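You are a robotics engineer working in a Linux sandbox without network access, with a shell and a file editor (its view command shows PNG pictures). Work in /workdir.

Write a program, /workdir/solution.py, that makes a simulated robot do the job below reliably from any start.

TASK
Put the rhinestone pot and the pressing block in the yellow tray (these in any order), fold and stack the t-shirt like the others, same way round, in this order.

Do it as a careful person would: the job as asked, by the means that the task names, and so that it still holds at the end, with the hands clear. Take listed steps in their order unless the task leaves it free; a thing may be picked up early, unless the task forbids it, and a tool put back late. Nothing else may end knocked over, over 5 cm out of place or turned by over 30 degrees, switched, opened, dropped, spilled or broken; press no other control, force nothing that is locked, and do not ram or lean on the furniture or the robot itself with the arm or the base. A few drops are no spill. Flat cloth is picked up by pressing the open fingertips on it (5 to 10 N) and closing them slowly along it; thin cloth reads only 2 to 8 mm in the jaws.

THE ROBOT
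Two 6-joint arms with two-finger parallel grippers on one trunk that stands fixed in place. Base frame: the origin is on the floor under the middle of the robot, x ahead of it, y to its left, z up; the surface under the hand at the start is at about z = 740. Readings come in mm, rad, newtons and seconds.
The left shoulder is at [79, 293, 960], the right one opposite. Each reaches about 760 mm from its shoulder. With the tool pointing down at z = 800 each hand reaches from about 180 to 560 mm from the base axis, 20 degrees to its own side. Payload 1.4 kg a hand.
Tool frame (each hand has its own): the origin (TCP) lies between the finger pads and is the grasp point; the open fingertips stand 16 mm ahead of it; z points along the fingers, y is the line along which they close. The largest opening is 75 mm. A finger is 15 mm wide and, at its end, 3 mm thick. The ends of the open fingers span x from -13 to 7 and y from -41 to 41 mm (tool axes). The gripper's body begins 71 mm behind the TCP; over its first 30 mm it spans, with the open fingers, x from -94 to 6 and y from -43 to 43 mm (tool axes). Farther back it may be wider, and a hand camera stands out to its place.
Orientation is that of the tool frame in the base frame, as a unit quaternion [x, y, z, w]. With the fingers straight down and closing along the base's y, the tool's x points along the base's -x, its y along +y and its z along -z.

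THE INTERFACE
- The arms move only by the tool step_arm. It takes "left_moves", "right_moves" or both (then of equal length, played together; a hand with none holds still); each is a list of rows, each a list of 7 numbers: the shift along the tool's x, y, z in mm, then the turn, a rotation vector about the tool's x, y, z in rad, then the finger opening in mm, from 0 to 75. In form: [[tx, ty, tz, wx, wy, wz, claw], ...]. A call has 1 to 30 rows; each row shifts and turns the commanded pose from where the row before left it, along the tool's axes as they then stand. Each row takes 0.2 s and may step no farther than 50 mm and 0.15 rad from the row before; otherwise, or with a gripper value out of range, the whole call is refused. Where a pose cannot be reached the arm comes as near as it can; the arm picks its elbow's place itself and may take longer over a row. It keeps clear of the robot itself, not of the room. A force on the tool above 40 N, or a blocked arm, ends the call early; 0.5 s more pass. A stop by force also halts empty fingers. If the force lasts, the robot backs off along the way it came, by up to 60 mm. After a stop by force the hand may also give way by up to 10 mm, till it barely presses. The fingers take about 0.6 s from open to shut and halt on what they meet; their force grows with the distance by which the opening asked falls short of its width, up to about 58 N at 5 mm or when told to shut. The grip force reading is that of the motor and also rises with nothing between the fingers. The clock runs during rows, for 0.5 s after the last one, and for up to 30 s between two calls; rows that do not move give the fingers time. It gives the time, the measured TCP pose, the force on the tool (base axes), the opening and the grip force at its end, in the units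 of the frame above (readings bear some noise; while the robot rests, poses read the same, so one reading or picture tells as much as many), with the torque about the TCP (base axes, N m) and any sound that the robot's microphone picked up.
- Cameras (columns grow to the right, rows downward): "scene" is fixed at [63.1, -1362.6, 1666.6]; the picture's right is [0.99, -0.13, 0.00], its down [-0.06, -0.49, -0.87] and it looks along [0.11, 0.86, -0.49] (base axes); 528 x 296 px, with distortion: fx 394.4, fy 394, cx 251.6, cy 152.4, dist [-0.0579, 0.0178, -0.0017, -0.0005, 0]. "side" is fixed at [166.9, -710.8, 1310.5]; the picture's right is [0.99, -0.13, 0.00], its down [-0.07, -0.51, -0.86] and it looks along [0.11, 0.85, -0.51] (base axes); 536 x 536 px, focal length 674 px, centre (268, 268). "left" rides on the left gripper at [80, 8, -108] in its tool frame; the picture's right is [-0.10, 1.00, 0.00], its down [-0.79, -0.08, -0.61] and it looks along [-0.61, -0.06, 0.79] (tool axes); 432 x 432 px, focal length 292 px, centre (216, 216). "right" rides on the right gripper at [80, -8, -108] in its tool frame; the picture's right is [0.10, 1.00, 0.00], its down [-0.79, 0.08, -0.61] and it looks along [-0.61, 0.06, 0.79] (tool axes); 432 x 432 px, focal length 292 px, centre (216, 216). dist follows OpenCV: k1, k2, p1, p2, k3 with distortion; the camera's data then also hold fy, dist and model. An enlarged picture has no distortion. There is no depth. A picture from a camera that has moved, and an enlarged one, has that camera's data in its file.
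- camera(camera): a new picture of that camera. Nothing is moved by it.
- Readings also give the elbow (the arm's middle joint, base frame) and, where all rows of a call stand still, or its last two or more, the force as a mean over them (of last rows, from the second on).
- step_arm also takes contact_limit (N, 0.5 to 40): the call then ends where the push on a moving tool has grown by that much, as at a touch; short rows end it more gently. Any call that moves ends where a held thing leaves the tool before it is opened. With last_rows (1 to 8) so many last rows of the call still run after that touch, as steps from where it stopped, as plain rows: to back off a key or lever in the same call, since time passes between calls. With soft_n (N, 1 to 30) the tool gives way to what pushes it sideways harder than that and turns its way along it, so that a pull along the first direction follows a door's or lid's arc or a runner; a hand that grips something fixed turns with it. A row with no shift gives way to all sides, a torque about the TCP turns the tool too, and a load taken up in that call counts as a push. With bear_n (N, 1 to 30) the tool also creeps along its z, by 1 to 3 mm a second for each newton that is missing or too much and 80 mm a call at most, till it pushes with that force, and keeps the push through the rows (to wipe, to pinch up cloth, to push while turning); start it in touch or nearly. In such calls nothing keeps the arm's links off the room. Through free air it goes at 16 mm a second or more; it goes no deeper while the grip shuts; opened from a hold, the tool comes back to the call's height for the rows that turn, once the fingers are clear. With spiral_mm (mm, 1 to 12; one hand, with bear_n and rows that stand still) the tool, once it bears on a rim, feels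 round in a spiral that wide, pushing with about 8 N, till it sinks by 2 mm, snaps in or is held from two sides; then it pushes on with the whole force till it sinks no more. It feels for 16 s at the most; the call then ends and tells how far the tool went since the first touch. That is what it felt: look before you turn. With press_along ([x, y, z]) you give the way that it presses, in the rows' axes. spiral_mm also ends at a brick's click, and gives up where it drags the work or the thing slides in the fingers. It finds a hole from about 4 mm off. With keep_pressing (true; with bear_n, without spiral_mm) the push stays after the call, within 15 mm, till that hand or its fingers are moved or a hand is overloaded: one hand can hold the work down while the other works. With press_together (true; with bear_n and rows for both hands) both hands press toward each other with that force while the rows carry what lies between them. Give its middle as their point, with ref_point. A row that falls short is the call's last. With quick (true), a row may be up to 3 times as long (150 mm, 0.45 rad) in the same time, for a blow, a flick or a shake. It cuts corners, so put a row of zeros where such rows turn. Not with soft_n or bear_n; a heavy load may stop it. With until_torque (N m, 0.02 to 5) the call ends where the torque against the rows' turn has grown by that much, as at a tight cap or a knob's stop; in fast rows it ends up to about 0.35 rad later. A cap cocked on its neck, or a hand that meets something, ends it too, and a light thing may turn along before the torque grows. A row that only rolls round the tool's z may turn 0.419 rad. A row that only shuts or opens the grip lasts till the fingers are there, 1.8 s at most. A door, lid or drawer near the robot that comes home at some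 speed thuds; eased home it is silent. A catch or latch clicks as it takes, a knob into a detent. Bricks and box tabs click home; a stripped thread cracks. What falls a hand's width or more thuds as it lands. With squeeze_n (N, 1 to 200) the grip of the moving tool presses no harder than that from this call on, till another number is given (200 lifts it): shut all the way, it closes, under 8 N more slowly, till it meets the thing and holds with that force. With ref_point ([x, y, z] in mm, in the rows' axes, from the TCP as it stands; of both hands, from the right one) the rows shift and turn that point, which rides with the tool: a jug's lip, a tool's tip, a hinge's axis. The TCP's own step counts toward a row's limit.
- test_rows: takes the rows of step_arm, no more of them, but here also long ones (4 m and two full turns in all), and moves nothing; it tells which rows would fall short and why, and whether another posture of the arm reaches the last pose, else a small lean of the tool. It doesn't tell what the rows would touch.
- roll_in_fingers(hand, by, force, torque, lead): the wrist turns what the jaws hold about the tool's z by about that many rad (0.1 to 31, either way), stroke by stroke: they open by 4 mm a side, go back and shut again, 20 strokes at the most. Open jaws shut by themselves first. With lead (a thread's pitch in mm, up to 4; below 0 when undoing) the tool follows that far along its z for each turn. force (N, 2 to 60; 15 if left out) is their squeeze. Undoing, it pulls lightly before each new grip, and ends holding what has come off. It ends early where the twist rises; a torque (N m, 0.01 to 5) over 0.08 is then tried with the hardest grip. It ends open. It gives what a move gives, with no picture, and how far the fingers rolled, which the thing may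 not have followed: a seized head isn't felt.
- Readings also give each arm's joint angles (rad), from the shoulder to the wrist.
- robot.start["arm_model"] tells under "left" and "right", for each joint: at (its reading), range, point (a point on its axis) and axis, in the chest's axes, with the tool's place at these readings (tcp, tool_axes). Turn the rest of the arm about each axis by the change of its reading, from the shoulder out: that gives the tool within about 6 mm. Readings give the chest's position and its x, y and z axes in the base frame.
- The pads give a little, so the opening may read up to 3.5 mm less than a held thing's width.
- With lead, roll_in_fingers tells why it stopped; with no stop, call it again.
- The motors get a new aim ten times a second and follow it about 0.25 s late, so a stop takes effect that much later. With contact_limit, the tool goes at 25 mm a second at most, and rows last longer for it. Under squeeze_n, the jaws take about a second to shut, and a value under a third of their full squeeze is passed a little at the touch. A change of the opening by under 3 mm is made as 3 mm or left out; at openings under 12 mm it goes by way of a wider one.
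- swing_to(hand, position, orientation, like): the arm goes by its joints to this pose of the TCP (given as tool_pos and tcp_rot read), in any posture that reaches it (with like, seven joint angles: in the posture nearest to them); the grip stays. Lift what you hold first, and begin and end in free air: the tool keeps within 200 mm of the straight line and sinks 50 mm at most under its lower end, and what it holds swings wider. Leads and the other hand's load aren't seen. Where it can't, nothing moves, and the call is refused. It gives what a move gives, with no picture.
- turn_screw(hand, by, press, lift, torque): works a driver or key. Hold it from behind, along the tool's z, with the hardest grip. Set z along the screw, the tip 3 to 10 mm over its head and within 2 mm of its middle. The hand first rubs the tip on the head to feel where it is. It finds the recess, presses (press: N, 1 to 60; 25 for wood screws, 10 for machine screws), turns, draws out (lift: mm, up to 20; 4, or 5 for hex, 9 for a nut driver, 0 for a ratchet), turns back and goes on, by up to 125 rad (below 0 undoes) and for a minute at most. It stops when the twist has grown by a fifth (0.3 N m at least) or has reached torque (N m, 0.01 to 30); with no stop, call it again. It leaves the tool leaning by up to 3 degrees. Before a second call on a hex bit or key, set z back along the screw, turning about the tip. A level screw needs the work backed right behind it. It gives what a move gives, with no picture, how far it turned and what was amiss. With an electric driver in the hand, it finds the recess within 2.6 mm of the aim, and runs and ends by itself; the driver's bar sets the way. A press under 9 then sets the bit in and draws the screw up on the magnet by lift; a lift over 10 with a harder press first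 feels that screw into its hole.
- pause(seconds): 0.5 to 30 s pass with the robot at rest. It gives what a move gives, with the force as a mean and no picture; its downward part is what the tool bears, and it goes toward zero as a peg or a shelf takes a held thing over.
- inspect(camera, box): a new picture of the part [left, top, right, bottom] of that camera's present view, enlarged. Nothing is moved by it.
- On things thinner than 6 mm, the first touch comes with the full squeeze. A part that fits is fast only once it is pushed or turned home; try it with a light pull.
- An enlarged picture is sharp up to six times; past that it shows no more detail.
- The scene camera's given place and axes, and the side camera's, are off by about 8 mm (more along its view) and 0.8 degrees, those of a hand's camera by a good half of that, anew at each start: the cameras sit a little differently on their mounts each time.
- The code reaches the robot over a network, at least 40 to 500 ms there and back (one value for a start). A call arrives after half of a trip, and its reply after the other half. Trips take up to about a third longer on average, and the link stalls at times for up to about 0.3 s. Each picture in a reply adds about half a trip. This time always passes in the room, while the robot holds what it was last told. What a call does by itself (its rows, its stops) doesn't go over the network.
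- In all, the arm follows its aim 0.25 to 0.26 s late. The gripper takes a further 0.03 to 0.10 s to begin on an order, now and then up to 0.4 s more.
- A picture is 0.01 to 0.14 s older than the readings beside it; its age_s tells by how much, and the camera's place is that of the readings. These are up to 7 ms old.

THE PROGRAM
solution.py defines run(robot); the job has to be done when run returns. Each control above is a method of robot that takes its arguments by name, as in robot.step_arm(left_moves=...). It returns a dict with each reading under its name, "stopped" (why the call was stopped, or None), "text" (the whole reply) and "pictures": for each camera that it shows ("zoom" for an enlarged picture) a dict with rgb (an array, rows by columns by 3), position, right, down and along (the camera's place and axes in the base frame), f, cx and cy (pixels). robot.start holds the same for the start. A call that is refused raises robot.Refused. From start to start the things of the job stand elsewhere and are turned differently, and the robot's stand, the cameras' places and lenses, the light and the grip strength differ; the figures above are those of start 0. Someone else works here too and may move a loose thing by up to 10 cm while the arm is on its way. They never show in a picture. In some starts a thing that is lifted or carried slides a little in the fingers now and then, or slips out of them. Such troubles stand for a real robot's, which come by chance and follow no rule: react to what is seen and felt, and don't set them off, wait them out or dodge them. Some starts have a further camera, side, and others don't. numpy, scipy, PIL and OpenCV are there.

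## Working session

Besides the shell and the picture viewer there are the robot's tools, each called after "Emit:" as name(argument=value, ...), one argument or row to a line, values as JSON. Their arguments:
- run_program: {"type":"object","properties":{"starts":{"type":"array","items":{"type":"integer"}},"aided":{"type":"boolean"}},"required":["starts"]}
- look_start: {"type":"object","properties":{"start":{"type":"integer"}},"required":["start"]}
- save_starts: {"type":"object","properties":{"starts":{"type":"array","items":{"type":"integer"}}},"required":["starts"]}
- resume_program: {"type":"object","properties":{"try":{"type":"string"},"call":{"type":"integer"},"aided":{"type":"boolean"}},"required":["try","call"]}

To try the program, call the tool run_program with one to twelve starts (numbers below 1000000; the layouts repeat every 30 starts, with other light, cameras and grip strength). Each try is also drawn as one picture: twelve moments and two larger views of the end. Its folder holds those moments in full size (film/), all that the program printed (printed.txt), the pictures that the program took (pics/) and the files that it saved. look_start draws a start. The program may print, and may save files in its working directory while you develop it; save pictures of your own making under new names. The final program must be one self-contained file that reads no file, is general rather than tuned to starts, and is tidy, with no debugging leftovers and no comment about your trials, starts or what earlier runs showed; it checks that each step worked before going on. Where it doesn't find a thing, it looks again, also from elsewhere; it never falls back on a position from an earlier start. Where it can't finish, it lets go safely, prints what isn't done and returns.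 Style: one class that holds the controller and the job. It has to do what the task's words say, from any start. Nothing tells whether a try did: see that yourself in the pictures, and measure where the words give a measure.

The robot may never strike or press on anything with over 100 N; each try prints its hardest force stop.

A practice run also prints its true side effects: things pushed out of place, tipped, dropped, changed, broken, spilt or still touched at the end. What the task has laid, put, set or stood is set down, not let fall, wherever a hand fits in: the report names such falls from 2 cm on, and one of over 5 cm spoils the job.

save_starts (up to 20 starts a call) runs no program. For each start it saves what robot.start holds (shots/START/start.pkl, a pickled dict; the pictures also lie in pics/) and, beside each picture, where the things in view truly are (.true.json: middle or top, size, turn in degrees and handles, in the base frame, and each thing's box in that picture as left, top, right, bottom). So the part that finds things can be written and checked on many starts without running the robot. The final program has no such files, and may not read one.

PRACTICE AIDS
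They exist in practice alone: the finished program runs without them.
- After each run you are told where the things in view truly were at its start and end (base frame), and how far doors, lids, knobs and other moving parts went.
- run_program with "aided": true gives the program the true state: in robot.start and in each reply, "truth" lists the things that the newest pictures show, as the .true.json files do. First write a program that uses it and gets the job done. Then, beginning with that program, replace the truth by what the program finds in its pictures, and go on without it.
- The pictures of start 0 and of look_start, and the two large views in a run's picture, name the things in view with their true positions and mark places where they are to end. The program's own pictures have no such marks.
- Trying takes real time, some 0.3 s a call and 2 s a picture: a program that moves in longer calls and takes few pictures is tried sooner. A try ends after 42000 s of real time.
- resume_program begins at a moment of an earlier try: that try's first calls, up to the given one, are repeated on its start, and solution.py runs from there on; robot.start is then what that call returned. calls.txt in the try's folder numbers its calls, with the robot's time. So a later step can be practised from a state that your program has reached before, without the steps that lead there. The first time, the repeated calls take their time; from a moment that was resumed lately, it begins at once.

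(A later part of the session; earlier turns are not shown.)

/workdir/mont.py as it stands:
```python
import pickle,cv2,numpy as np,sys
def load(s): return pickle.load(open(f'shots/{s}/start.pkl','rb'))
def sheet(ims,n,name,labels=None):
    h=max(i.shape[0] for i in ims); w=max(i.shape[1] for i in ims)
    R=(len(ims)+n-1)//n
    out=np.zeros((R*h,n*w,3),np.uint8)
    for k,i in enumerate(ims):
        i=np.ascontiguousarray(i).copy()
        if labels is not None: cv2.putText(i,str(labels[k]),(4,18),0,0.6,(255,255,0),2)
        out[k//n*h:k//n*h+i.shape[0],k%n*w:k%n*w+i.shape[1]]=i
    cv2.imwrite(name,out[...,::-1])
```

Emit:
run_program(
  starts=[0,1,2,3,5,6,7,10,13,16,19,20],
  aided=true,
)

```text
start 0: the program ran to its end; ended at 513 s after 223 calls; force stops 1, the hardest at 40 N; side effects: none; picture: runs/017_start0/film.png
truly, at the start (base frame, mm): rhinestone pot middle [247.0, 198.0, 756.0], turned -102.0 degrees; yellow tray top [487.0, 168.0, 744.0], turned -90.0 degrees; pressing block middle [283.0, 103.0, 753.0], turned 147.0 degrees; teal t-shirt middle [443.0, -170.0, 742.0], its own corners (two of the hem, then the upper outer ends) [[212.0, -337.0, 742.0], [212.0, -4.0, 742.0], [558.0, 82.0, 743.0], [558.0, -422.0, 743.0]], the middle of its top edge [646.0, -170.0, 742.0], 100% lying open; yellow tray middle [487.0, 168.0, 752.0], turned -90.0 degrees
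truly, at the end (base frame, mm): rhinestone pot middle [524.0, 165.0, 760.0], turned -12.0 degrees; yellow tray top [487.0, 168.0, 744.0], turned -90.0 degrees; pressing block middle [462.0, 167.0, 757.0], turned -179.0 degrees; teal t-shirt middle [415.0, -565.0, 788.0], its own corners (two of the hem, then the upper outer ends) [[476.0, -444.0, 742.0], [548.0, -641.0, 744.0], [400.0, -518.0, 798.0], [474.0, -489.0, 799.0]], the middle of its top edge [467.0, -576.0, 796.0], 36% lying open; folded teal t-shirt middle [402.0, -565.0, 771.0], turned -75.0 degrees; folded teal t-shirt middle [411.0, -558.0, 750.0], turned -74.0 degrees; yellow tray middle [487.0, 168.0, 752.0], turned -90.0 degrees
Not done: folding and stacking the t-shirt (the pile was not found).

start 1: the program ran to its end; ended at 447 s after 210 calls; force stops 0; side effects: none; picture: runs/017_start1/film.png
truly, at the start (base frame, mm): rhinestone pot middle [299.0, 292.0, 756.0], turned 113.0 degrees; yellow tray top [482.0, 294.0, 744.0], turned 62.0 degrees; pressing block middle [327.0, 201.0, 753.0], turned -105.0 degrees; teal t-shirt middle [493.0, -70.0, 742.0], its own corners (two of the hem, then the upper outer ends) [[262.0, -237.0, 742.0], [262.0, 96.0, 742.0], [608.0, 182.0, 743.0], [608.0, -322.0, 743.0]], the middle of its top edge [696.0, -70.0, 742.0], 100% lying open; yellow tray middle [482.0, 294.0, 752.0], turned 62.0 degrees
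truly, at the end (base frame, mm): rhinestone pot middle [518.0, 278.0, 760.0], turned 113.0 degrees; yellow tray top [482.0, 294.0, 744.0], turned 62.0 degrees; pressing block middle [455.0, 312.0, 757.0], turned -26.0 degrees; teal t-shirt middle [467.0, -445.0, 795.0], its own corners (two of the hem, then the upper outer ends) [[539.0, -397.0, 783.0], [497.0, -510.0, 783.0], [542.0, -468.0, 782.0], [522.0, -481.0, 783.0]], the middle of its top edge [584.0, -502.0, 770.0], 32% lying open; folded teal t-shirt middle [476.0, -441.0, 771.0], turned -109.0 degrees; folded teal t-shirt middle [483.0, -446.0, 750.0], turned -110.0 degrees; yellow tray middle [482.0, 294.0, 752.0], turned 62.0 degrees
Not done: folding and stacking the t-shirt (the pile was not found).

start 2: the program ran to its end; ended at 485 s after 228 calls; force stops 0; side effects: none; picture: runs/017_start2/film.png
truly, at the start (base frame, mm): rhinestone pot middle [457.0, 309.0, 756.0], turned -174.0 degrees; yellow tray top [587.0, 218.0, 744.0], turned -90.0 degrees; pressing block middle [384.0, 151.0, 753.0], turned 147.0 degrees; teal t-shirt middle [543.0, -120.0, 742.0], its own corners (two of the hem, then the upper outer ends) [[312.0, -287.0, 742.0], [312.0, 46.0, 742.0], [658.0, 132.0, 743.0], [658.0, -372.0, 743.0]], the middle of its top edge [746.0, -120.0, 742.0], 100% lying open; yellow tray middle [587.0, 218.0, 752.0], turned -90.0 degrees
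truly, at the end (base frame, mm): rhinestone pot middle [633.0, 229.0, 760.0], turned -173.0 degrees; yellow tray top [587.0, 219.0, 744.0], turned -90.0 degrees; pressing block middle [561.0, 216.0, 757.0], turned 179.0 degrees; teal t-shirt middle [649.0, -426.0, 774.0], its own corners (two of the hem, then the upper outer ends) [[523.0, -451.0, 783.0], [633.0, -551.0, 753.0], [628.0, -467.0, 743.0], [629.0, -485.0, 764.0]], the middle of its top edge [615.0, -405.0, 741.0], 22% lying open; folded teal t-shirt middle [485.0, -516.0, 771.0], turned -98.0 degrees; folded teal t-shirt middle [494.0, -531.0, 750.0], turned -100.0 degrees; yellow tray middle [587.0, 219.0, 752.0], turned -90.0 degrees

start 3: the program ran to its end; ended at 508 s after 234 calls; force stops 0; side effects: none; picture: runs/017_start3/film.png
truly, at the start (base frame, mm): rhinestone pot middle [350.0, 287.0, 756.0], turned -122.0 degrees; yellow tray top [487.0, 318.0, 744.0], turned -90.0 degrees; pressing block middle [293.0, 425.0, 753.0], turned -49.0 degrees; teal t-shirt middle [443.0, -20.0, 742.0], its own corners (two of the hem, then the upper outer ends) [[212.0, -187.0, 742.0], [212.0, 146.0, 742.0], [558.0, 232.0, 743.0], [558.0, -272.0, 743.0]], the middle of its top edge [646.0, -20.0, 742.0], 100% lying open; yellow tray middle [487.0, 318.0, 752.0], turned -90.0 degrees
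truly, at the end (base frame, mm): rhinestone pot middle [536.0, 319.0, 760.0], turned -120.0 degrees; yellow tray top [487.0, 318.0, 744.0], turned -90.0 degrees; pressing block middle [456.0, 323.0, 757.0], turned 1.0 degrees; teal t-shirt middle [485.0, -409.0, 797.0], its own corners (two of the hem, then the upper outer ends) [[630.0, -348.0, 779.0], [629.0, -492.0, 787.0], [442.0, -420.0, 799.0], [515.0, -441.0, 796.0]], the middle of its top edge [536.0, -372.0, 816.0], 31% lying open; yellow tray middle [487.0, 318.0, 752.0], turned -90.0 degrees; folded teal t-shirt middle [514.0, -407.0, 771.0], turned -89.0 degrees; folded teal t-shirt middle [523.0, -408.0, 750.0], turned -90.0 degrees
Not done: folding and stacking the t-shirt (the pile was not found).

start 5: the program ran to its end; ended at 426 s after 212 calls; force stops 0; side effects: none; picture: runs/017_start5/film.png
truly, at the start (base frame, mm): rhinestone pot middle [334.0, 239.0, 756.0], turned 15.0 degrees; yellow tray top [537.0, 218.0, 744.0], turned -90.0 degrees; pressing block middle [370.0, 146.0, 753.0], turned -131.0 degrees; teal t-shirt middle [493.0, -120.0, 742.0], its own corners (two of the hem, then the upper outer ends) [[262.0, -287.0, 742.0], [262.0, 46.0, 742.0], [608.0, 132.0, 743.0], [608.0, -372.0, 743.0]], the middle of its top edge [696.0, -120.0, 742.0], 100% lying open; yellow tray middle [537.0, 218.0, 752.0], turned -90.0 degrees
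truly, at the end (base frame, mm): rhinestone pot middle [580.0, 217.0, 760.0], turned 15.0 degrees; yellow tray top [537.0, 218.0, 744.0], turned -90.0 degrees; pressing block middle [505.0, 220.0, 757.0], turned 180.0 degrees; teal t-shirt middle [438.0, -484.0, 797.0], its own corners (two of the hem, then the upper outer ends) [[513.0, -446.0, 786.0], [480.0, -558.0, 785.0], [521.0, -486.0, 793.0], [481.0, -511.0, 782.0]], the middle of its top edge [561.0, -500.0, 775.0], 29% lying open; folded teal t-shirt middle [443.0, -473.0, 771.0], turned -97.0 degrees; folded teal t-shirt middle [453.0, -486.0, 750.0], turned -97.0 degrees; yellow tray middle [537.0, 218.0, 752.0], turned -90.0 degrees
Not done: folding and stacking the t-shirt (the pile was not found).

start 6: the program ran to its end; ended at 331 s after 167 calls; force stops 0; side effects: none; picture: runs/017_start6/film.png
truly, at the start (base frame, mm): rhinestone pot middle [507.0, 419.0, 756.0], turned -152.0 degrees; yellow tray top [587.0, 268.0, 744.0], turned -90.0 degrees; pressing block middle [425.0, 195.0, 753.0], turned -82.0 degrees; teal t-shirt middle [543.0, -70.0, 742.0], its own corners (two of the hem, then the upper outer ends) [[312.0, -237.0, 742.0], [312.0, 96.0, 742.0], [658.0, 182.0, 743.0], [658.0, -322.0, 743.0]], the middle of its top edge [746.0, -70.0, 742.0], 100% lying open; yellow tray middle [587.0, 268.0, 752.0], turned -90.0 degrees
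truly, at the end (base frame, mm): rhinestone pot middle [637.0, 270.0, 760.0], turned -152.0 degrees; yellow tray top [587.0, 268.0, 744.0], turned -90.0 degrees; pressing block middle [564.0, 269.0, 757.0], turned -1.0 degrees; teal t-shirt middle [513.0, -18.0, 747.0], its own corners (two of the hem, then the upper outer ends) [[286.0, -30.0, 757.0], [293.0, 10.0, 760.0], [613.0, -55.0, 764.0], [606.0, 32.0, 763.0]], the middle of its top edge [713.0, -31.0, 742.0], 50% lying open; folded teal t-shirt middle [470.0, -454.0, 771.0], turned -66.0 degrees; folded teal t-shirt middle [483.0, -458.0, 750.0], turned -69.0 degrees; yellow tray middle [587.0, 268.0, 752.0], turned -90.0 degrees
Not done: folding and stacking the t-shirt (the cloth could not be pinched).

start 7: the program ran to its end; ended at 451 s after 232 calls; force stops 1, the hardest at 40 N; side effects: none; picture: runs/017_start7/film.png
truly, at the start (base frame, mm): rhinestone pot middle [365.0, 263.0, 756.0], turned 100.0 degrees; yellow tray top [587.0, 168.0, 744.0], turned -90.0 degrees; pressing block middle [417.0, 172.0, 753.0], turned 12.0 degrees; teal t-shirt middle [543.0, -170.0, 742.0], its own corners (two of the hem, then the upper outer ends) [[312.0, -337.0, 742.0], [312.0, -4.0, 742.0], [658.0, 82.0, 743.0], [658.0, -422.0, 743.0]], the middle of its top edge [746.0, -170.0, 742.0], 100% lying open; yellow tray middle [587.0, 168.0, 752.0], turned -90.0 degrees
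truly, at the end (base frame, mm): rhinestone pot middle [631.0, 172.0, 760.0], turned 100.0 degrees; yellow tray top [587.0, 168.0, 744.0], turned -90.0 degrees; pressing block middle [561.0, 166.0, 757.0], turned 0.0 degrees; teal t-shirt middle [461.0, -550.0, 797.0], its own corners (two of the hem, then the upper outer ends) [[549.0, -492.0, 789.0], [541.0, -617.0, 788.0], [517.0, -498.0, 802.0], [483.0, -576.0, 796.0]], the middle of its top edge [581.0, -532.0, 783.0], 30% lying open; folded teal t-shirt middle [477.0, -542.0, 771.0], turned -79.0 degrees; folded teal t-shirt middle [489.0, -536.0, 750.0], turned -79.0 degrees; yellow tray middle [587.0, 168.0, 752.0], turned -90.0 degrees
Not done: folding and stacking the t-shirt (the pile was not found).

start 10: the program ran to its end; ended at 470 s after 243 calls; force stops 0; side effects: none; picture: runs/017_start10/film.png
truly, at the start (base frame, mm): rhinestone pot middle [259.0, 252.0, 756.0], turned -107.0 degrees; yellow tray top [487.0, 218.0, 744.0], turned -90.0 degrees; pressing block middle [323.0, 155.0, 753.0], turned 10.0 degrees; teal t-shirt middle [443.0, -120.0, 742.0], its own corners (two of the hem, then the upper outer ends) [[212.0, -287.0, 742.0], [212.0, 46.0, 742.0], [558.0, 132.0, 743.0], [558.0, -372.0, 743.0]], the middle of its top edge [646.0, -120.0, 742.0], 100% lying open; yellow tray middle [487.0, 218.0, 752.0], turned -90.0 degrees
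truly, at the end (base frame, mm): rhinestone pot middle [530.0, 217.0, 760.0], turned -168.0 degrees; yellow tray top [487.0, 218.0, 744.0], turned -90.0 degrees; pressing block middle [453.0, 218.0, 757.0], turned -1.0 degrees; teal t-shirt middle [426.0, -502.0, 794.0], its own corners (two of the hem, then the upper outer ends) [[490.0, -384.0, 745.0], [527.0, -538.0, 783.0], [398.0, -454.0, 800.0], [414.0, -560.0, 791.0]], the middle of its top edge [479.0, -508.0, 795.0], 29% lying open; folded teal t-shirt middle [435.0, -497.0, 771.0], turned -82.0 degrees; folded teal t-shirt middle [450.0, -495.0, 750.0], turned -83.0 degrees; yellow tray middle [487.0, 218.0, 752.0], turned -90.0 degrees
Not done: folding and stacking the t-shirt (the pile is not back in its place).

start 13: the program ran to its end; ended at 555 s after 237 calls; force stops 0; side effects: none; picture: runs/017_start13/film.png
truly, at the start (base frame, mm): rhinestone pot middle [338.0, 358.0, 756.0], turned -160.0 degrees; yellow tray top [537.0, 268.0, 744.0], turned -90.0 degrees; pressing block middle [410.0, 357.0, 753.0], turned 80.0 degrees; teal t-shirt middle [493.0, -70.0, 742.0], its own corners (two of the hem, then the upper outer ends) [[262.0, -237.0, 742.0], [262.0, 96.0, 742.0], [608.0, 182.0, 743.0], [608.0, -322.0, 743.0]], the middle of its top edge [696.0, -70.0, 742.0], 100% lying open; yellow tray middle [537.0, 268.0, 752.0], turned -90.0 degrees
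truly, at the end (base frame, mm): rhinestone pot middle [591.0, 273.0, 760.0], turned -160.0 degrees; yellow tray top [537.0, 268.0, 744.0], turned -90.0 degrees; pressing block middle [505.0, 269.0, 757.0], turned 0.0 degrees; teal t-shirt middle [608.0, -447.0, 803.0], its own corners (two of the hem, then the upper outer ends) [[617.0, -378.0, 784.0], [556.0, -493.0, 783.0], [614.0, -452.0, 782.0], [593.0, -477.0, 797.0]], the middle of its top edge [628.0, -431.0, 742.0], 17% lying open; folded teal t-shirt middle [506.0, -427.0, 771.0], turned -106.0 degrees; folded teal t-shirt middle [512.0, -434.0, 750.0], turned -107.0 degrees; yellow tray middle [537.0, 268.0, 752.0], turned -90.0 degrees
Not done: folding and stacking the t-shirt (the pile is not back in its place).

start 16: the program ran to its end; ended at 542 s after 227 calls; force stops 0; side effects: none; picture: runs/017_start16/film.png
truly, at the start (base frame, mm): rhinestone pot middle [349.0, 362.0, 756.0], turned 116.0 degrees; yellow tray top [587.0, 268.0, 744.0], turned -90.0 degrees; pressing block middle [416.0, 182.0, 753.0], turned -94.0 degrees; teal t-shirt middle [543.0, -70.0, 742.0], its own corners (two of the hem, then the upper outer ends) [[312.0, -237.0, 742.0], [312.0, 96.0, 742.0], [658.0, 182.0, 743.0], [658.0, -322.0, 743.0]], the middle of its top edge [746.0, -70.0, 742.0], 100% lying open; yellow tray middle [587.0, 268.0, 752.0], turned -90.0 degrees
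truly, at the end (base frame, mm): rhinestone pot middle [634.0, 271.0, 760.0], turned 116.0 degrees; yellow tray top [587.0, 268.0, 744.0], turned -90.0 degrees; pressing block middle [557.0, 267.0, 757.0], turned 180.0 degrees; teal t-shirt middle [502.0, -474.0, 794.0], its own corners (two of the hem, then the upper outer ends) [[594.0, -432.0, 788.0], [564.0, -568.0, 786.0], [591.0, -476.0, 786.0], [550.0, -484.0, 796.0]], the middle of its top edge [623.0, -486.0, 778.0], 31% lying open; folded teal t-shirt middle [506.0, -466.0, 771.0], turned -101.0 degrees; folded teal t-shirt middle [514.0, -476.0, 750.0], turned -101.0 degrees; yellow tray middle [587.0, 268.0, 752.0], turned -90.0 degrees
Not done: folding and stacking the t-shirt (the pile was not found).

start 19: the program ran to its end; ended at 467 s after 226 calls; force stops 1, the hardest at 40 N; side effects: none; picture: runs/017_start19/film.png
truly, at the start (base frame, mm): rhinestone pot middle [405.0, 402.0, 756.0], turned -50.0 degrees; yellow tray top [487.0, 268.0, 744.0], turned -90.0 degrees; pressing block middle [323.0, 227.0, 753.0], turned -8.0 degrees; teal t-shirt middle [443.0, -70.0, 742.0], its own corners (two of the hem, then the upper outer ends) [[212.0, -237.0, 742.0], [212.0, 96.0, 742.0], [558.0, 182.0, 743.0], [558.0, -322.0, 743.0]], the middle of its top edge [646.0, -70.0, 742.0], 100% lying open; yellow tray middle [487.0, 268.0, 752.0], turned -90.0 degrees
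truly, at the end (base frame, mm): rhinestone pot middle [535.0, 272.0, 760.0], turned -49.0 degrees; yellow tray top [487.0, 268.0, 744.0], turned -90.0 degrees; pressing block middle [461.0, 268.0, 757.0], turned -2.0 degrees; teal t-shirt middle [454.0, -451.0, 793.0], its own corners (two of the hem, then the upper outer ends) [[571.0, -346.0, 755.0], [537.0, -432.0, 783.0], [426.0, -414.0, 800.0], [462.0, -513.0, 791.0]], the middle of its top edge [513.0, -458.0, 793.0], 29% lying open; folded teal t-shirt middle [461.0, -448.0, 771.0], turned -69.0 degrees; folded teal t-shirt middle [471.0, -445.0, 750.0], turned -70.0 degrees; yellow tray middle [487.0, 268.0, 752.0], turned -90.0 degrees
Not done: folding and stacking the t-shirt (the pile is not back in its place).

start 20: the program ran to its end; ended at 557 s after 265 calls; force stops 2, the hardest at 40 N; side effects: none; picture: runs/017_start20/film.png
truly, at the start (base frame, mm): rhinestone pot middle [283.0, 136.0, 756.0], turned 86.0 degrees; yellow tray top [487.0, 168.0, 744.0], turned -90.0 degrees; pressing block middle [257.0, 46.0, 753.0], turned -79.0 degrees; teal t-shirt middle [443.0, -170.0, 742.0], its own corners (two of the hem, then the upper outer ends) [[212.0, -337.0, 742.0], [212.0, -4.0, 742.0], [558.0, 82.0, 743.0], [558.0, -422.0, 743.0]], the middle of its top edge [646.0, -170.0, 742.0], 100% lying open; yellow tray middle [487.0, 168.0, 752.0], turned -90.0 degrees
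truly, at the end (base frame, mm): rhinestone pot middle [525.0, 171.0, 760.0], turned 28.0 degrees; yellow tray top [487.0, 168.0, 744.0], turned -90.0 degrees; pressing block middle [457.0, 167.0, 757.0], turned 1.0 degrees; teal t-shirt middle [334.0, -528.0, 797.0], its own corners (two of the hem, then the upper outer ends) [[463.0, -436.0, 767.0], [475.0, -500.0, 787.0], [261.0, -522.0, 811.0], [294.0, -554.0, 791.0]], the middle of its top edge [383.0, -516.0, 792.0], 29% lying open; folded teal t-shirt middle [357.0, -518.0, 771.0], turned -73.0 degrees; folded teal t-shirt middle [362.0, -512.0, 750.0], turned -72.0 degrees; yellow tray middle [487.0, 168.0, 752.0], turned -90.0 degrees
Not done: folding and stacking the t-shirt (the pile is not back in its place).
```

```bash
cd /workdir && cat > st.py <<'E'
import sys,glob,cv2,numpy as np
from mont import sheet
# usage: st.py RUN SIZE NCOLS 'scan:-1,pack:0,top:0' [starts]
run=int(sys.argv[1]); S=int(sys.argv[2]); n=int(sys.argv[3]); starts=sys.argv[5:]
ds=[d for d in sorted(glob.glob(f'runs/{run:03d}_*'),key=lambda d:int(d.split('start')[1].split('_')[0])) if not starts or d.split('start')[1].split('_')[0] in starts]
ims=[];names=[]
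for d in ds:
    for p in sys.argv[4].split(','):
        tag,k=p.split(':'); fs=sorted(glob.glob(f'{d}/[st]*_{tag}.png'),key=lambda f:int(f.split('/')[-1][1:].split('_')[0]))
        try: f=fs[int(k)]; im=cv2.imread(f)[...,::-1]
        except IndexError: im=np.zeros((S,S,3),np.uint8)
        if tag in('pack','top') and im.shape[0]==400: im=im[40:-40,40:-40]
        if tag=='scan' and im.shape[0]==560: im=im[30:-30,30:-30]
        k=S/max(im.shape[:2]); im=cv2.resize(im,None,fx=k,fy=k,interpolation=cv2.INTER_AREA if k<1 else cv2.INTER_CUBIC)[:S,:S]
        im=(255*(im/max(1,np.percentile(im,97))).clip(0,1)**0.85).astype(np.uint8)
        ims.append(cv2.copyMakeBorder(im,0,S-im.shape[0],0,S-im.shape[1],cv2.BORDER_CONSTANT)); names.append(d.split('start')[1]+' '+tag)
sheet(ims,n,'v.png',names)
E
python st.py 17 235 8 'scan:-1,pack:0,pack:-1,top:0'
```

```text
(no output)
```

View /workdir/v.png

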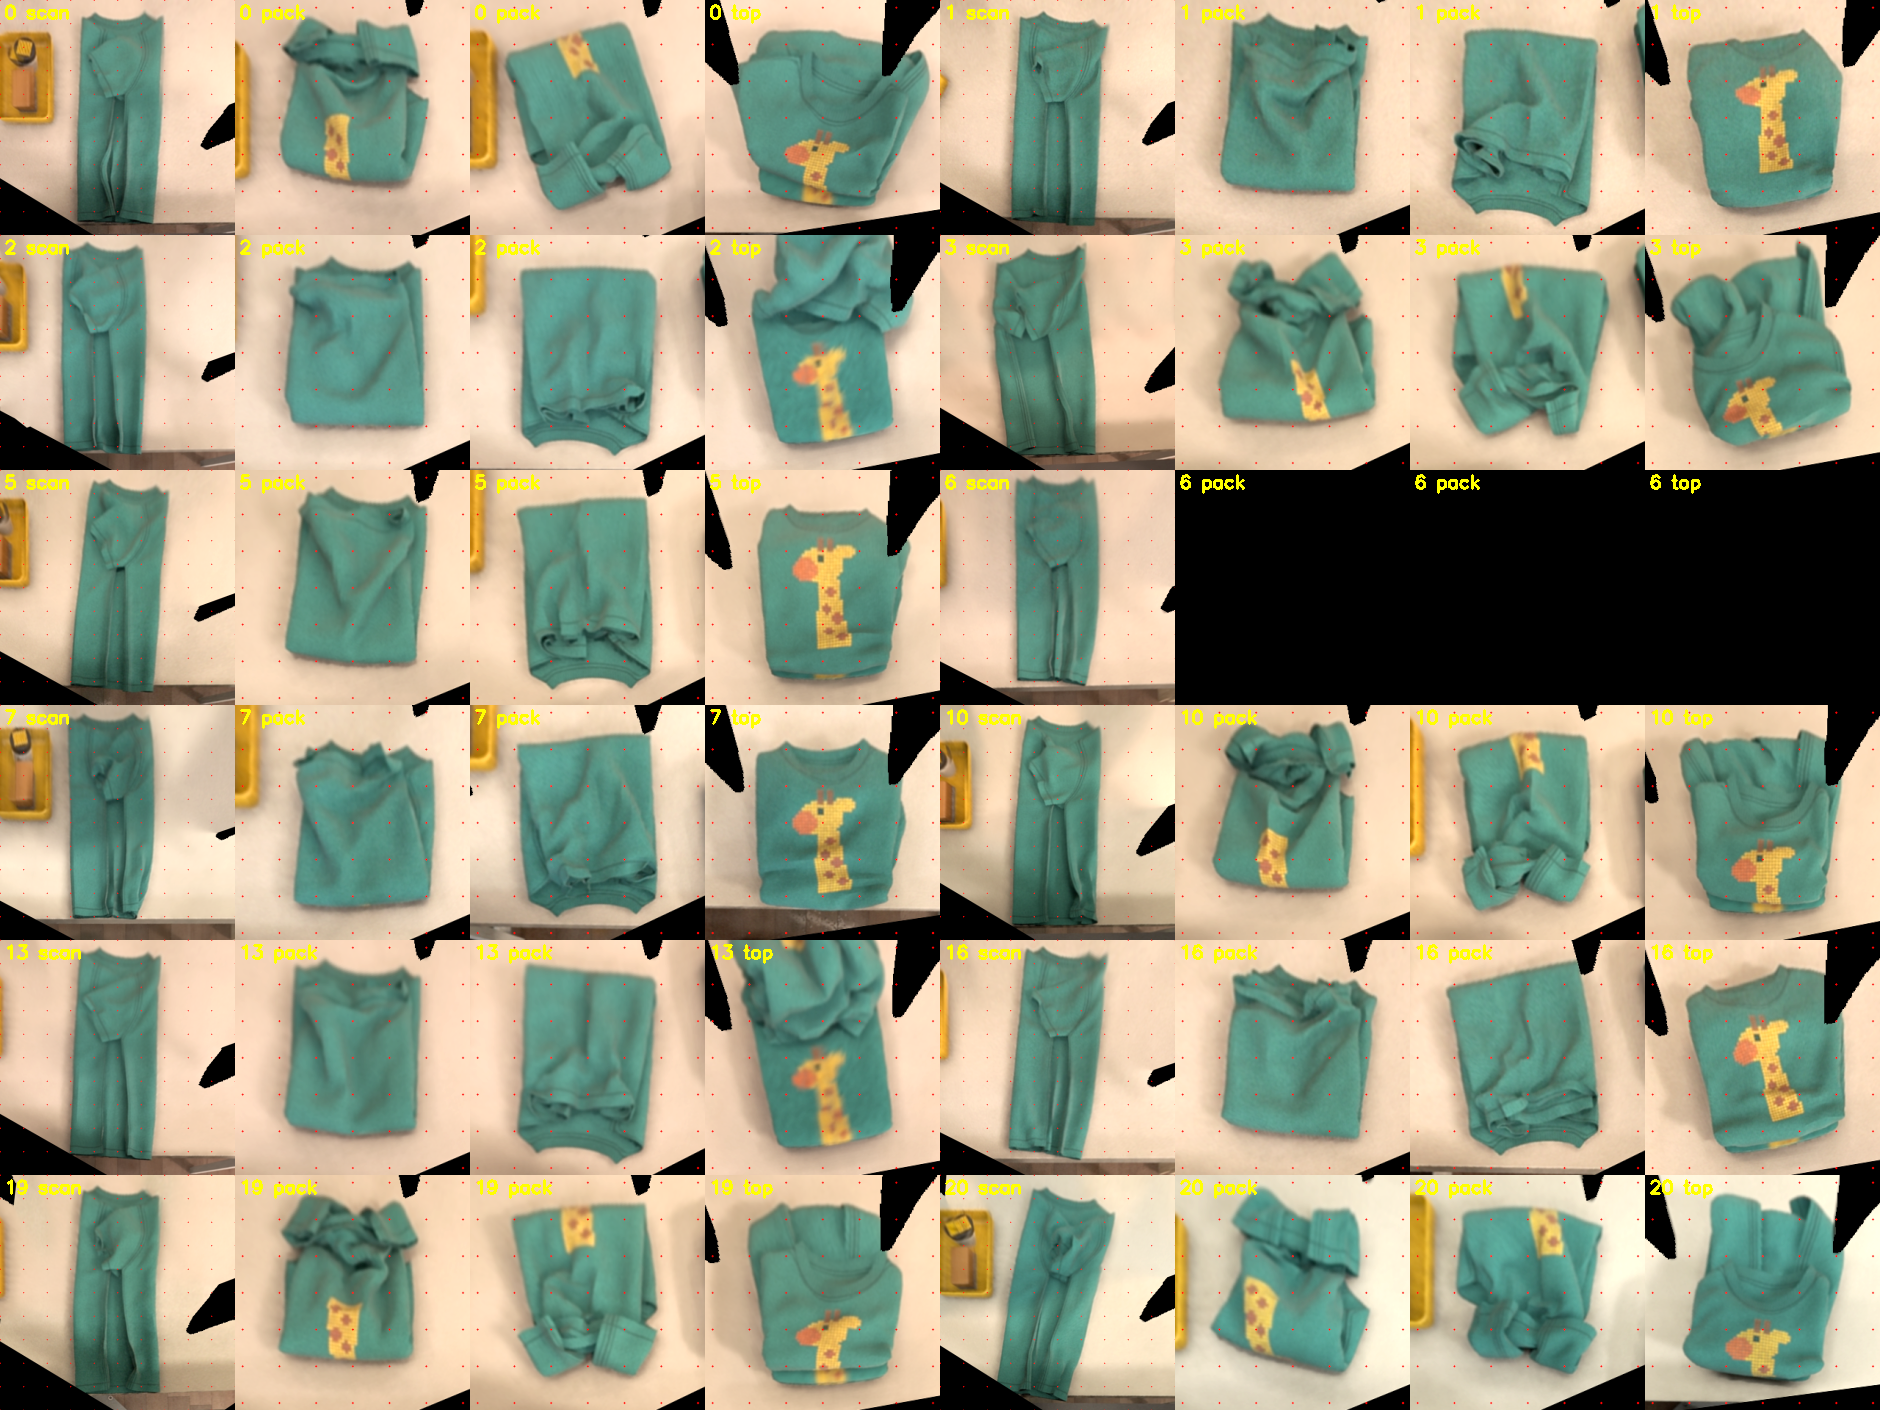

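```bash
cd /workdir && f() { sed -E 's/^\[[0-9]+s c[0-9.]+\] //' | tr -s ' ' | cut -c1-170; }; for s in 0 6; do echo "== $s"; awk '/MARK strip/{p=1} p' runs/017_start$s/log.txt | awk '/packet/{exit} {print}' | grep -v -E "^.{0,20} (park|peek)" | head -44 | f; done; grep -c MISSED runs/017_start*/log.txt | sed 's/runs.017_start//;s/.log.txt//' | tr '\n' ' '
```

```text
== 0
 MARK strip clock 307.0
pinch l p[209 58 805] err[ 1 4 -4] ypr[ 7 -23 -9] F[-0.8 -0.6 0 ] w40.0 g0.0
pinch r p[200 -88 806] err[-4 -4 -0] ypr[ 13 -11 2] F[-0.6 0.8 0.4] w40.0 g0.0
pinch l p[209 54 754] err[ 1 1 -2] ypr[ 10 -27 -11] F[-1.4 0.4 -0.1] w40.0 g0.1
pinch r p[204 -82 754] err[ 1 2 -1] ypr[ 12 -16 1] F[-0.6 -0.2 0.5] w40.0 g0.0
pinch l p[211 55 744] err[ 3 2 -2] ypr[ 11 -24 -12] F[ 3.5 -0.5 5.6] w40.0 g0.0
pinch r p[210 -81 748] err[6 2 3] ypr[ 12 -24 3] F[-0.2 -0.6 8.2] w40.0 g0.2
pinch l p[211 54 744] err[ 3 1 -2] ypr[ 12 -24 -12] F[ 1.8 -0.3 4.6] w4.5 g9.3
pinch r p[207 -77 748] err[3 7 3] ypr[ 12 -26 5] F[-1.1 0.6 6.9] w3.0 g58.0
pinch l p[208 54 758] err[-1 0 -3] ypr[ 12 -24 -13] F[ 0.4 -0.4 -1.5] w4.0 g5.8
pinch r p[207 -78 759] err[3 6 0] ypr[ 12 -26 5] F[ 0.3 -0.2 0 ] w2.8 g58.0
carry l p[241 51 811] err[-2 2 -3] ypr[-90 -1 -29] F[ 1.4 -1.2 -0.5] w2.8 g57.6
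carry r p[235 -86 812] err[-3 -3 -2] ypr[87 1 29] F[ 1.4 1.1 -0.3] w2.5 g57.7
carry l p[269 49 908] err[-1 1 -6] ypr[-92 -1 -30] F[-0.3 -1 -0.9] w2.8 g58.0
carry r p[264 -83 910] err[-1 1 -4] ypr[88 1 30] F[-0.4 0.2 -1.3] w2.5 g58.0
carry l p[404 43 905] err[ 1 -0 -4] ypr[-91 -1 -30] F[-1.1 0.7 0 ] w2.8 g57.6
carry r p[400 -90 906] err[ 2 -2 -3] ypr[87 2 30] F[-0.8 0.1 -0.2] w2.5 g58.5
carry l p[491 44 849] err[-1 4 -0] ypr[-91 -1 -30] F[-2.2 1.1 -0.7] w2.8 g57.6
carry r p[486 -94 845] err[-2 -3 -4] ypr[87 1 30] F[-0.4 -0.5 -1.3] w2.5 g57.5
carry l p[541 41 768] err[-2 2 2] ypr[-92 -1 -30] F[-3.1 0.6 1.2] w2.8 g57.7
carry r p[536 -95 766] err[-2 -2 0] ypr[88 1 30] F[-2.4 -1.3 1.1] w2.5 g57.7
halve l p[541 42 768] err[-2 3 2] ypr[-92 -2 -30] F[-2 0.6 0.4] w29.8 g0.0
halve r p[539 -95 767] err[ 1 -2 1] ypr[88 1 30] F[-2.3 -0.4 0.6] w29.5 g0.1
halve l p[560 56 833] err[ 2 -2 3] ypr[-92 0 -30] F[-3.7 1.1 -1.3] w29.8 g0.1
halve r p[ 555 -115 826] err[ 3 -2 -4] ypr[88 1 30] F[-1.8 0.2 0.2] w29.5 g0.1
 TRUTH [482.0, -27.0, 756.0] neck [533.0, -40.0, 741.0] top 790.0 open 0.23
== 6
 MARK strip clock 277.0
pinch l p[323 59 810] err[-2 0 0] ypr[-91 -1 -29] F[0.3 0.1 0.9] w39.6 g0.0
pinch r p[320 -79 811] err[-2 -2 1] ypr[89 0 29] F[ 0 -0.7 0.5] w40.0 g0.1
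pinch l p[321 60 756] err[-3 1 -1] ypr[-91 -1 -29] F[-0.1 -0.3 0.4] w39.6 g0.0
pinch r p[318 -79 757] err[-4 -2 -0] ypr[89 0 30] F[-0.4 -0.5 0.8] w40.0 g0.1
pinch l p[320 61 748] err[-5 2 1] ypr[-92 -2 -29] F[-1.4 1.6 10.2] w39.4 g0.0
pinch r p[313 -82 746] err[-9 -5 -1] ypr[89 -1 29] F[-1.9 -1.8 11.5] w39.8 g0.1
pinch l p[326 57 748] err[ 1 -2 1] ypr[-92 0 -30] F[-0.3 0.9 9.2] w4.0 g6.1
pinch r p[319 -81 746] err[-3 -4 -1] ypr[89 0 29] F[-0.2 -2 10.2] w0.0 g37.2
pinch l p[321 60 755] err[-3 1 -6] ypr[-92 -1 -30] F[-0.8 -0.3 -1 ] w3.9 g5.5
pinch r p[321 -78 757] err[-1 -1 -4] ypr[89 0 30] F[-0.4 -0.2 -1.3] w0.0 g36.5
 MISSED ['right']
pinch r p[320 -79 757] err[-2 -2 -4] ypr[89 0 30] F[-0.1 -0.3 -1.1] w40.0 g0.0
pinch r p[326 -75 788] err[4 2 2] ypr[89 1 30] F[ 0.4 -0.2 -1.5] w40.0 g0.0
pinch r p[330 -78 780] err[-4 -0 -0] ypr[89 0 30] F[-1.3 -0.5 -0.6] w40.0 g0.0
pinch r p[330 -77 757] err[-4 0 -0] ypr[89 0 30] F[-0.8 0 1.3] w40.0 g0.0
pinch r p[325 -81 747] err[-8 -4 -0] ypr[89 -1 29] F[-1.3 -1.5 11.7] w39.8 g0.0
pinch r p[333 -78 746] err[-1 -0 -1] ypr[89 1 30] F[-0.8 -0.9 9.4] w0.0 g39.1
pinch r p[332 -79 758] err[-2 -2 -3] ypr[89 0 30] F[-0.7 -0.5 -1.6] w0.0 g39.8
 MISSED ['right']
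pinch r p[332 -79 758] err[-2 -2 -3] ypr[89 0 30] F[ 0.1 0.2 -1 ] w40.0 g0.0
pinch r p[338 -75 785] err[ 4 3 -1] ypr[89 1 31] F[-0.1 -0.2 -0.4] w40.0 g0.1
pinch r p[344 -76 782] err[-2 2 2] ypr[89 1 30] F[-1.2 0.4 0.8] w40.0 g0.1
pinch r p[340 -79 756] err[-6 -1 -1] ypr[89 0 30] F[-0.3 0.2 1.5] w40.0 g0.0
pinch r p[336 -82 747] err[-10 -4 -0] ypr[89 -1 29] F[-1.5 -0.9 12.1] w39.8 g0.0
pinch r p[347 -79 747] err[ 1 -1 -0] ypr[89 1 30] F[-0.3 -0.6 10.5] w0.0 g35.0
pinch r p[344 -79 758] err[-1 -2 -3] ypr[89 0 30] F[ 0.1 -0.7 -1.3] w0.0 g33.8
 MISSED ['right']
pinch r p[344 -79 758] err[-2 -2 -3] ypr[89 0 30] F[-0.4 0.1 -1 ] w40.0 g0.1
pinch r p[351 -76 786] err[5 2 0] ypr[89 2 31] F[-0.9 0.3 -0.5] w40.0 g0.0
release l p[323 58 758] err[-2 -1 -3] ypr[-92 -1 -30] F[ 0.2 0.1 -0.5] w3.9 g5.8
release l p[323 58 758] err[-2 -1 -3] ypr[-92 -1 -30] F[-0 0 -0.9] w60.4 g0.0
0:0 1:0 10:0 13:0 16:1 19:0 2:0 20:0 3:0 5:0 6:3 7:2 
```

```bash
cd /workdir && f() { sed -E 's/^\[[0-9]+s c[0-9.]+\] //' | tr -s ' ' | cut -c1-170; }; for s in 2; do echo "== $s"; awk '/MARK ready/{p=1} p' runs/017_start$s/log.txt | grep -v -E "^.{0,20} (park|peek)" | sed -n '7,34p' | f; done; grep -h TROUBLE runs/017_start*/log.txt | cut -c1-220 | sed -E 's/[0-9]+/N/g' | sort | uniq -c; python st.py 17 300 6 'grip:0,over:0,laid:0' 1 2 5 13
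```

```text
== 2
pinch r p[530 -38 752] err[-6 1 5] ypr[89 0 30] F[-1.1 -1.2 8.2] w49.5 g0.0
pinch l p[531 97 747] err[-7 2 -0] ypr[-91 -2 -30] F[-0.3 0.8 7.5] w7.5 g14.3
pinch r p[529 -33 752] err[-7 5 5] ypr[89 0 31] F[-0.3 -0.5 8.3] w6.6 g29.9
pinch l p[532 96 755] err[-6 0 -6] ypr[-91 -2 -30] F[-0.5 0.7 -0.6] w7.3 g14.1
pinch r p[530 -33 762] err[-5 5 1] ypr[89 0 31] F[-0.3 0.2 0.7] w6.0 g27.0
carry l p[500 97 834] err[-3 -2 -6] ypr[-91 -1 -31] F[ 1.7 -0.6 -1 ] w7.3 g12.9
carry r p[500 -33 838] err[-0 2 -2] ypr[89 1 31] F[ 2.3 0.8 -1.4] w5.2 g55.7
carry l p[446 99 928] err[ 3 -1 -2] ypr[-91 0 -31] F[ 1.5 -0.2 -0.2] w7.2 g13.1
carry r p[444 -28 926] err[ 4 6 -4] ypr[89 1 30] F[1.8 0.9 0.6] w5.2 g55.9
carry l p[ 428 97 1060] err[ 5 -4 -0] ypr[-90 3 -31] F[-0.6 0.7 -0.4] w7.2 g13.6
carry r p[ 424 -29 1065] err[4 4 5] ypr[88 4 32] F[-2.1 -1.1 -1.1] w5.2 g56.2
carry l p[ 586 -142 1054] err[-7 -4 -5] ypr[-70 46 -68] F[ 0.5 -1.9 -2.2] w6.9 g11.3
carry r p[ 612 -259 1056] err[-4 12 -4] ypr[97 29 21] F[1.8 1.5 2.4] w5.1 g56.0
carry l p[ 581 -142 1022] err[-1 -2 8] ypr[-72 39 -64] F[ 2.3 -1.5 1 ] w6.9 g11.8
carry r p[ 601 -266 1018] err[-3 7 4] ypr[98 22 17] F[-1.5 0.3 0 ] w5.1 g56.4
 TROUBLE ['left hand out of reach, approached as far as the arm can: row 1 (row 1: joint 3 at its end (1 is at the shoulder); short by 8.0 mm and 0.017 rad)']
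carry l p[ 574 -148 1015] err[102 12 103] ypr[-74 36 -63] F[ 1 -1.8 0.4] w6.9 g10.9
carry r p[ 586 -270 993] err[91 22 81] ypr[98 19 17] F[-0.4 0.3 -1.3] w5.1 g56.0
 TROUBLE ['left hand out of reach, approached as far as the arm can: row 1 (row 1: joint 3 at its end (1 is at the shoulder); short by 15.0 mm and 0.052 rad)']
carry l p[ 571 -149 1007] err[170 24 170] ypr[-74 34 -61] F[ 1.7 -1.7 0.1] w6.9 g11.0
carry r p[ 573 -268 975] err[149 37 138] ypr[98 18 18] F[-0.9 0.5 -0.9] w5.1 g56.0
 TROUBLE ['left hand out of reach, approached as far as the arm can: row 1 (row 1: joint 3 at its end (1 is at the shoulder); short by 8.0 mm and 0.035 rad)']
carry l p[ 566 -151 1012] err[187 25 210] ypr[-74 33 -62] F[ 1.4 -1.4 0.6] w6.9 g11.0
carry r p[ 565 -266 962] err[163 42 160] ypr[98 17 20] F[ 0.6 -0.1 -0.1] w5.1 g56.1
stack l p[ 564 -152 1007] err[ -1 -1 -13] ypr[-75 32 -61] F[ 0.6 -1.1 0.3] w29.8 g0.2
stack r p[ 565 -266 962] err[-0 1 -1] ypr[98 17 20] F[-2.1 0.5 0.4] w30.1 g0.0
 TROUBLE ['left hand out of reach, approached as far as the arm can: row 1 (row 1: joint 3 at its end (1 is at the shoulder); short by 9.0 mm and 0.0 rad)']
stack l p[ 564 -149 1042] err[ 38 -32 -8] ypr[-74 37 -64] F[ 2.4 -0.9 1.5] w29.8 g0.0
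      1    TROUBLE ["left hand out of reach, approached as far as the arm can: row N (row N: the arm can't take that pose from this posture; short by N.N mm and N.N rad)"]
      1    TROUBLE ["right hand out of reach, approached as far as the arm can: row N (row N: the arm can't take that pose from this posture; short by N.N mm and N.N rad)"]
      1    TROUBLE ['left hand out of reach, approached as far as the arm can: row N (row N: joint N at its end (N is at the shoulder); short by N.N mm and N.N rad)', 'stops so far: N']
     13    TROUBLE ['left hand out of reach, approached as far as the arm can: row N (row N: joint N at its end (N is at the shoulder); short by N.N mm and N.N rad)']
      1    TROUBLE ['left hand out of reach, approached as far as the arm can: row N (row N: the arm would meet the other arm; short by N.N mm and N.N rad)', 'right hand out of reach, approached as far as the arm can: row N (
      1    TROUBLE ['left hand out of reach, approached as far as the arm can: row N (row N: the arm would meet the other arm; short by N.N mm and N.N rad)']
      1    TROUBLE ['stopped in row N (left hand): the held thing left the tool; the commanded pose is now the measured one']
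      1    TROUBLE ['stops so far: N', 'stopped in row N (left hand): the arm was blocked; the commanded pose is now the measured one']
      5    TROUBLE ['stops so far: N, the hardest at N N', 'stopped in row N (right hand): the force on the tool passed its limit at N N (the readings are from after the stop); the commanded pose is now the measured one']
```

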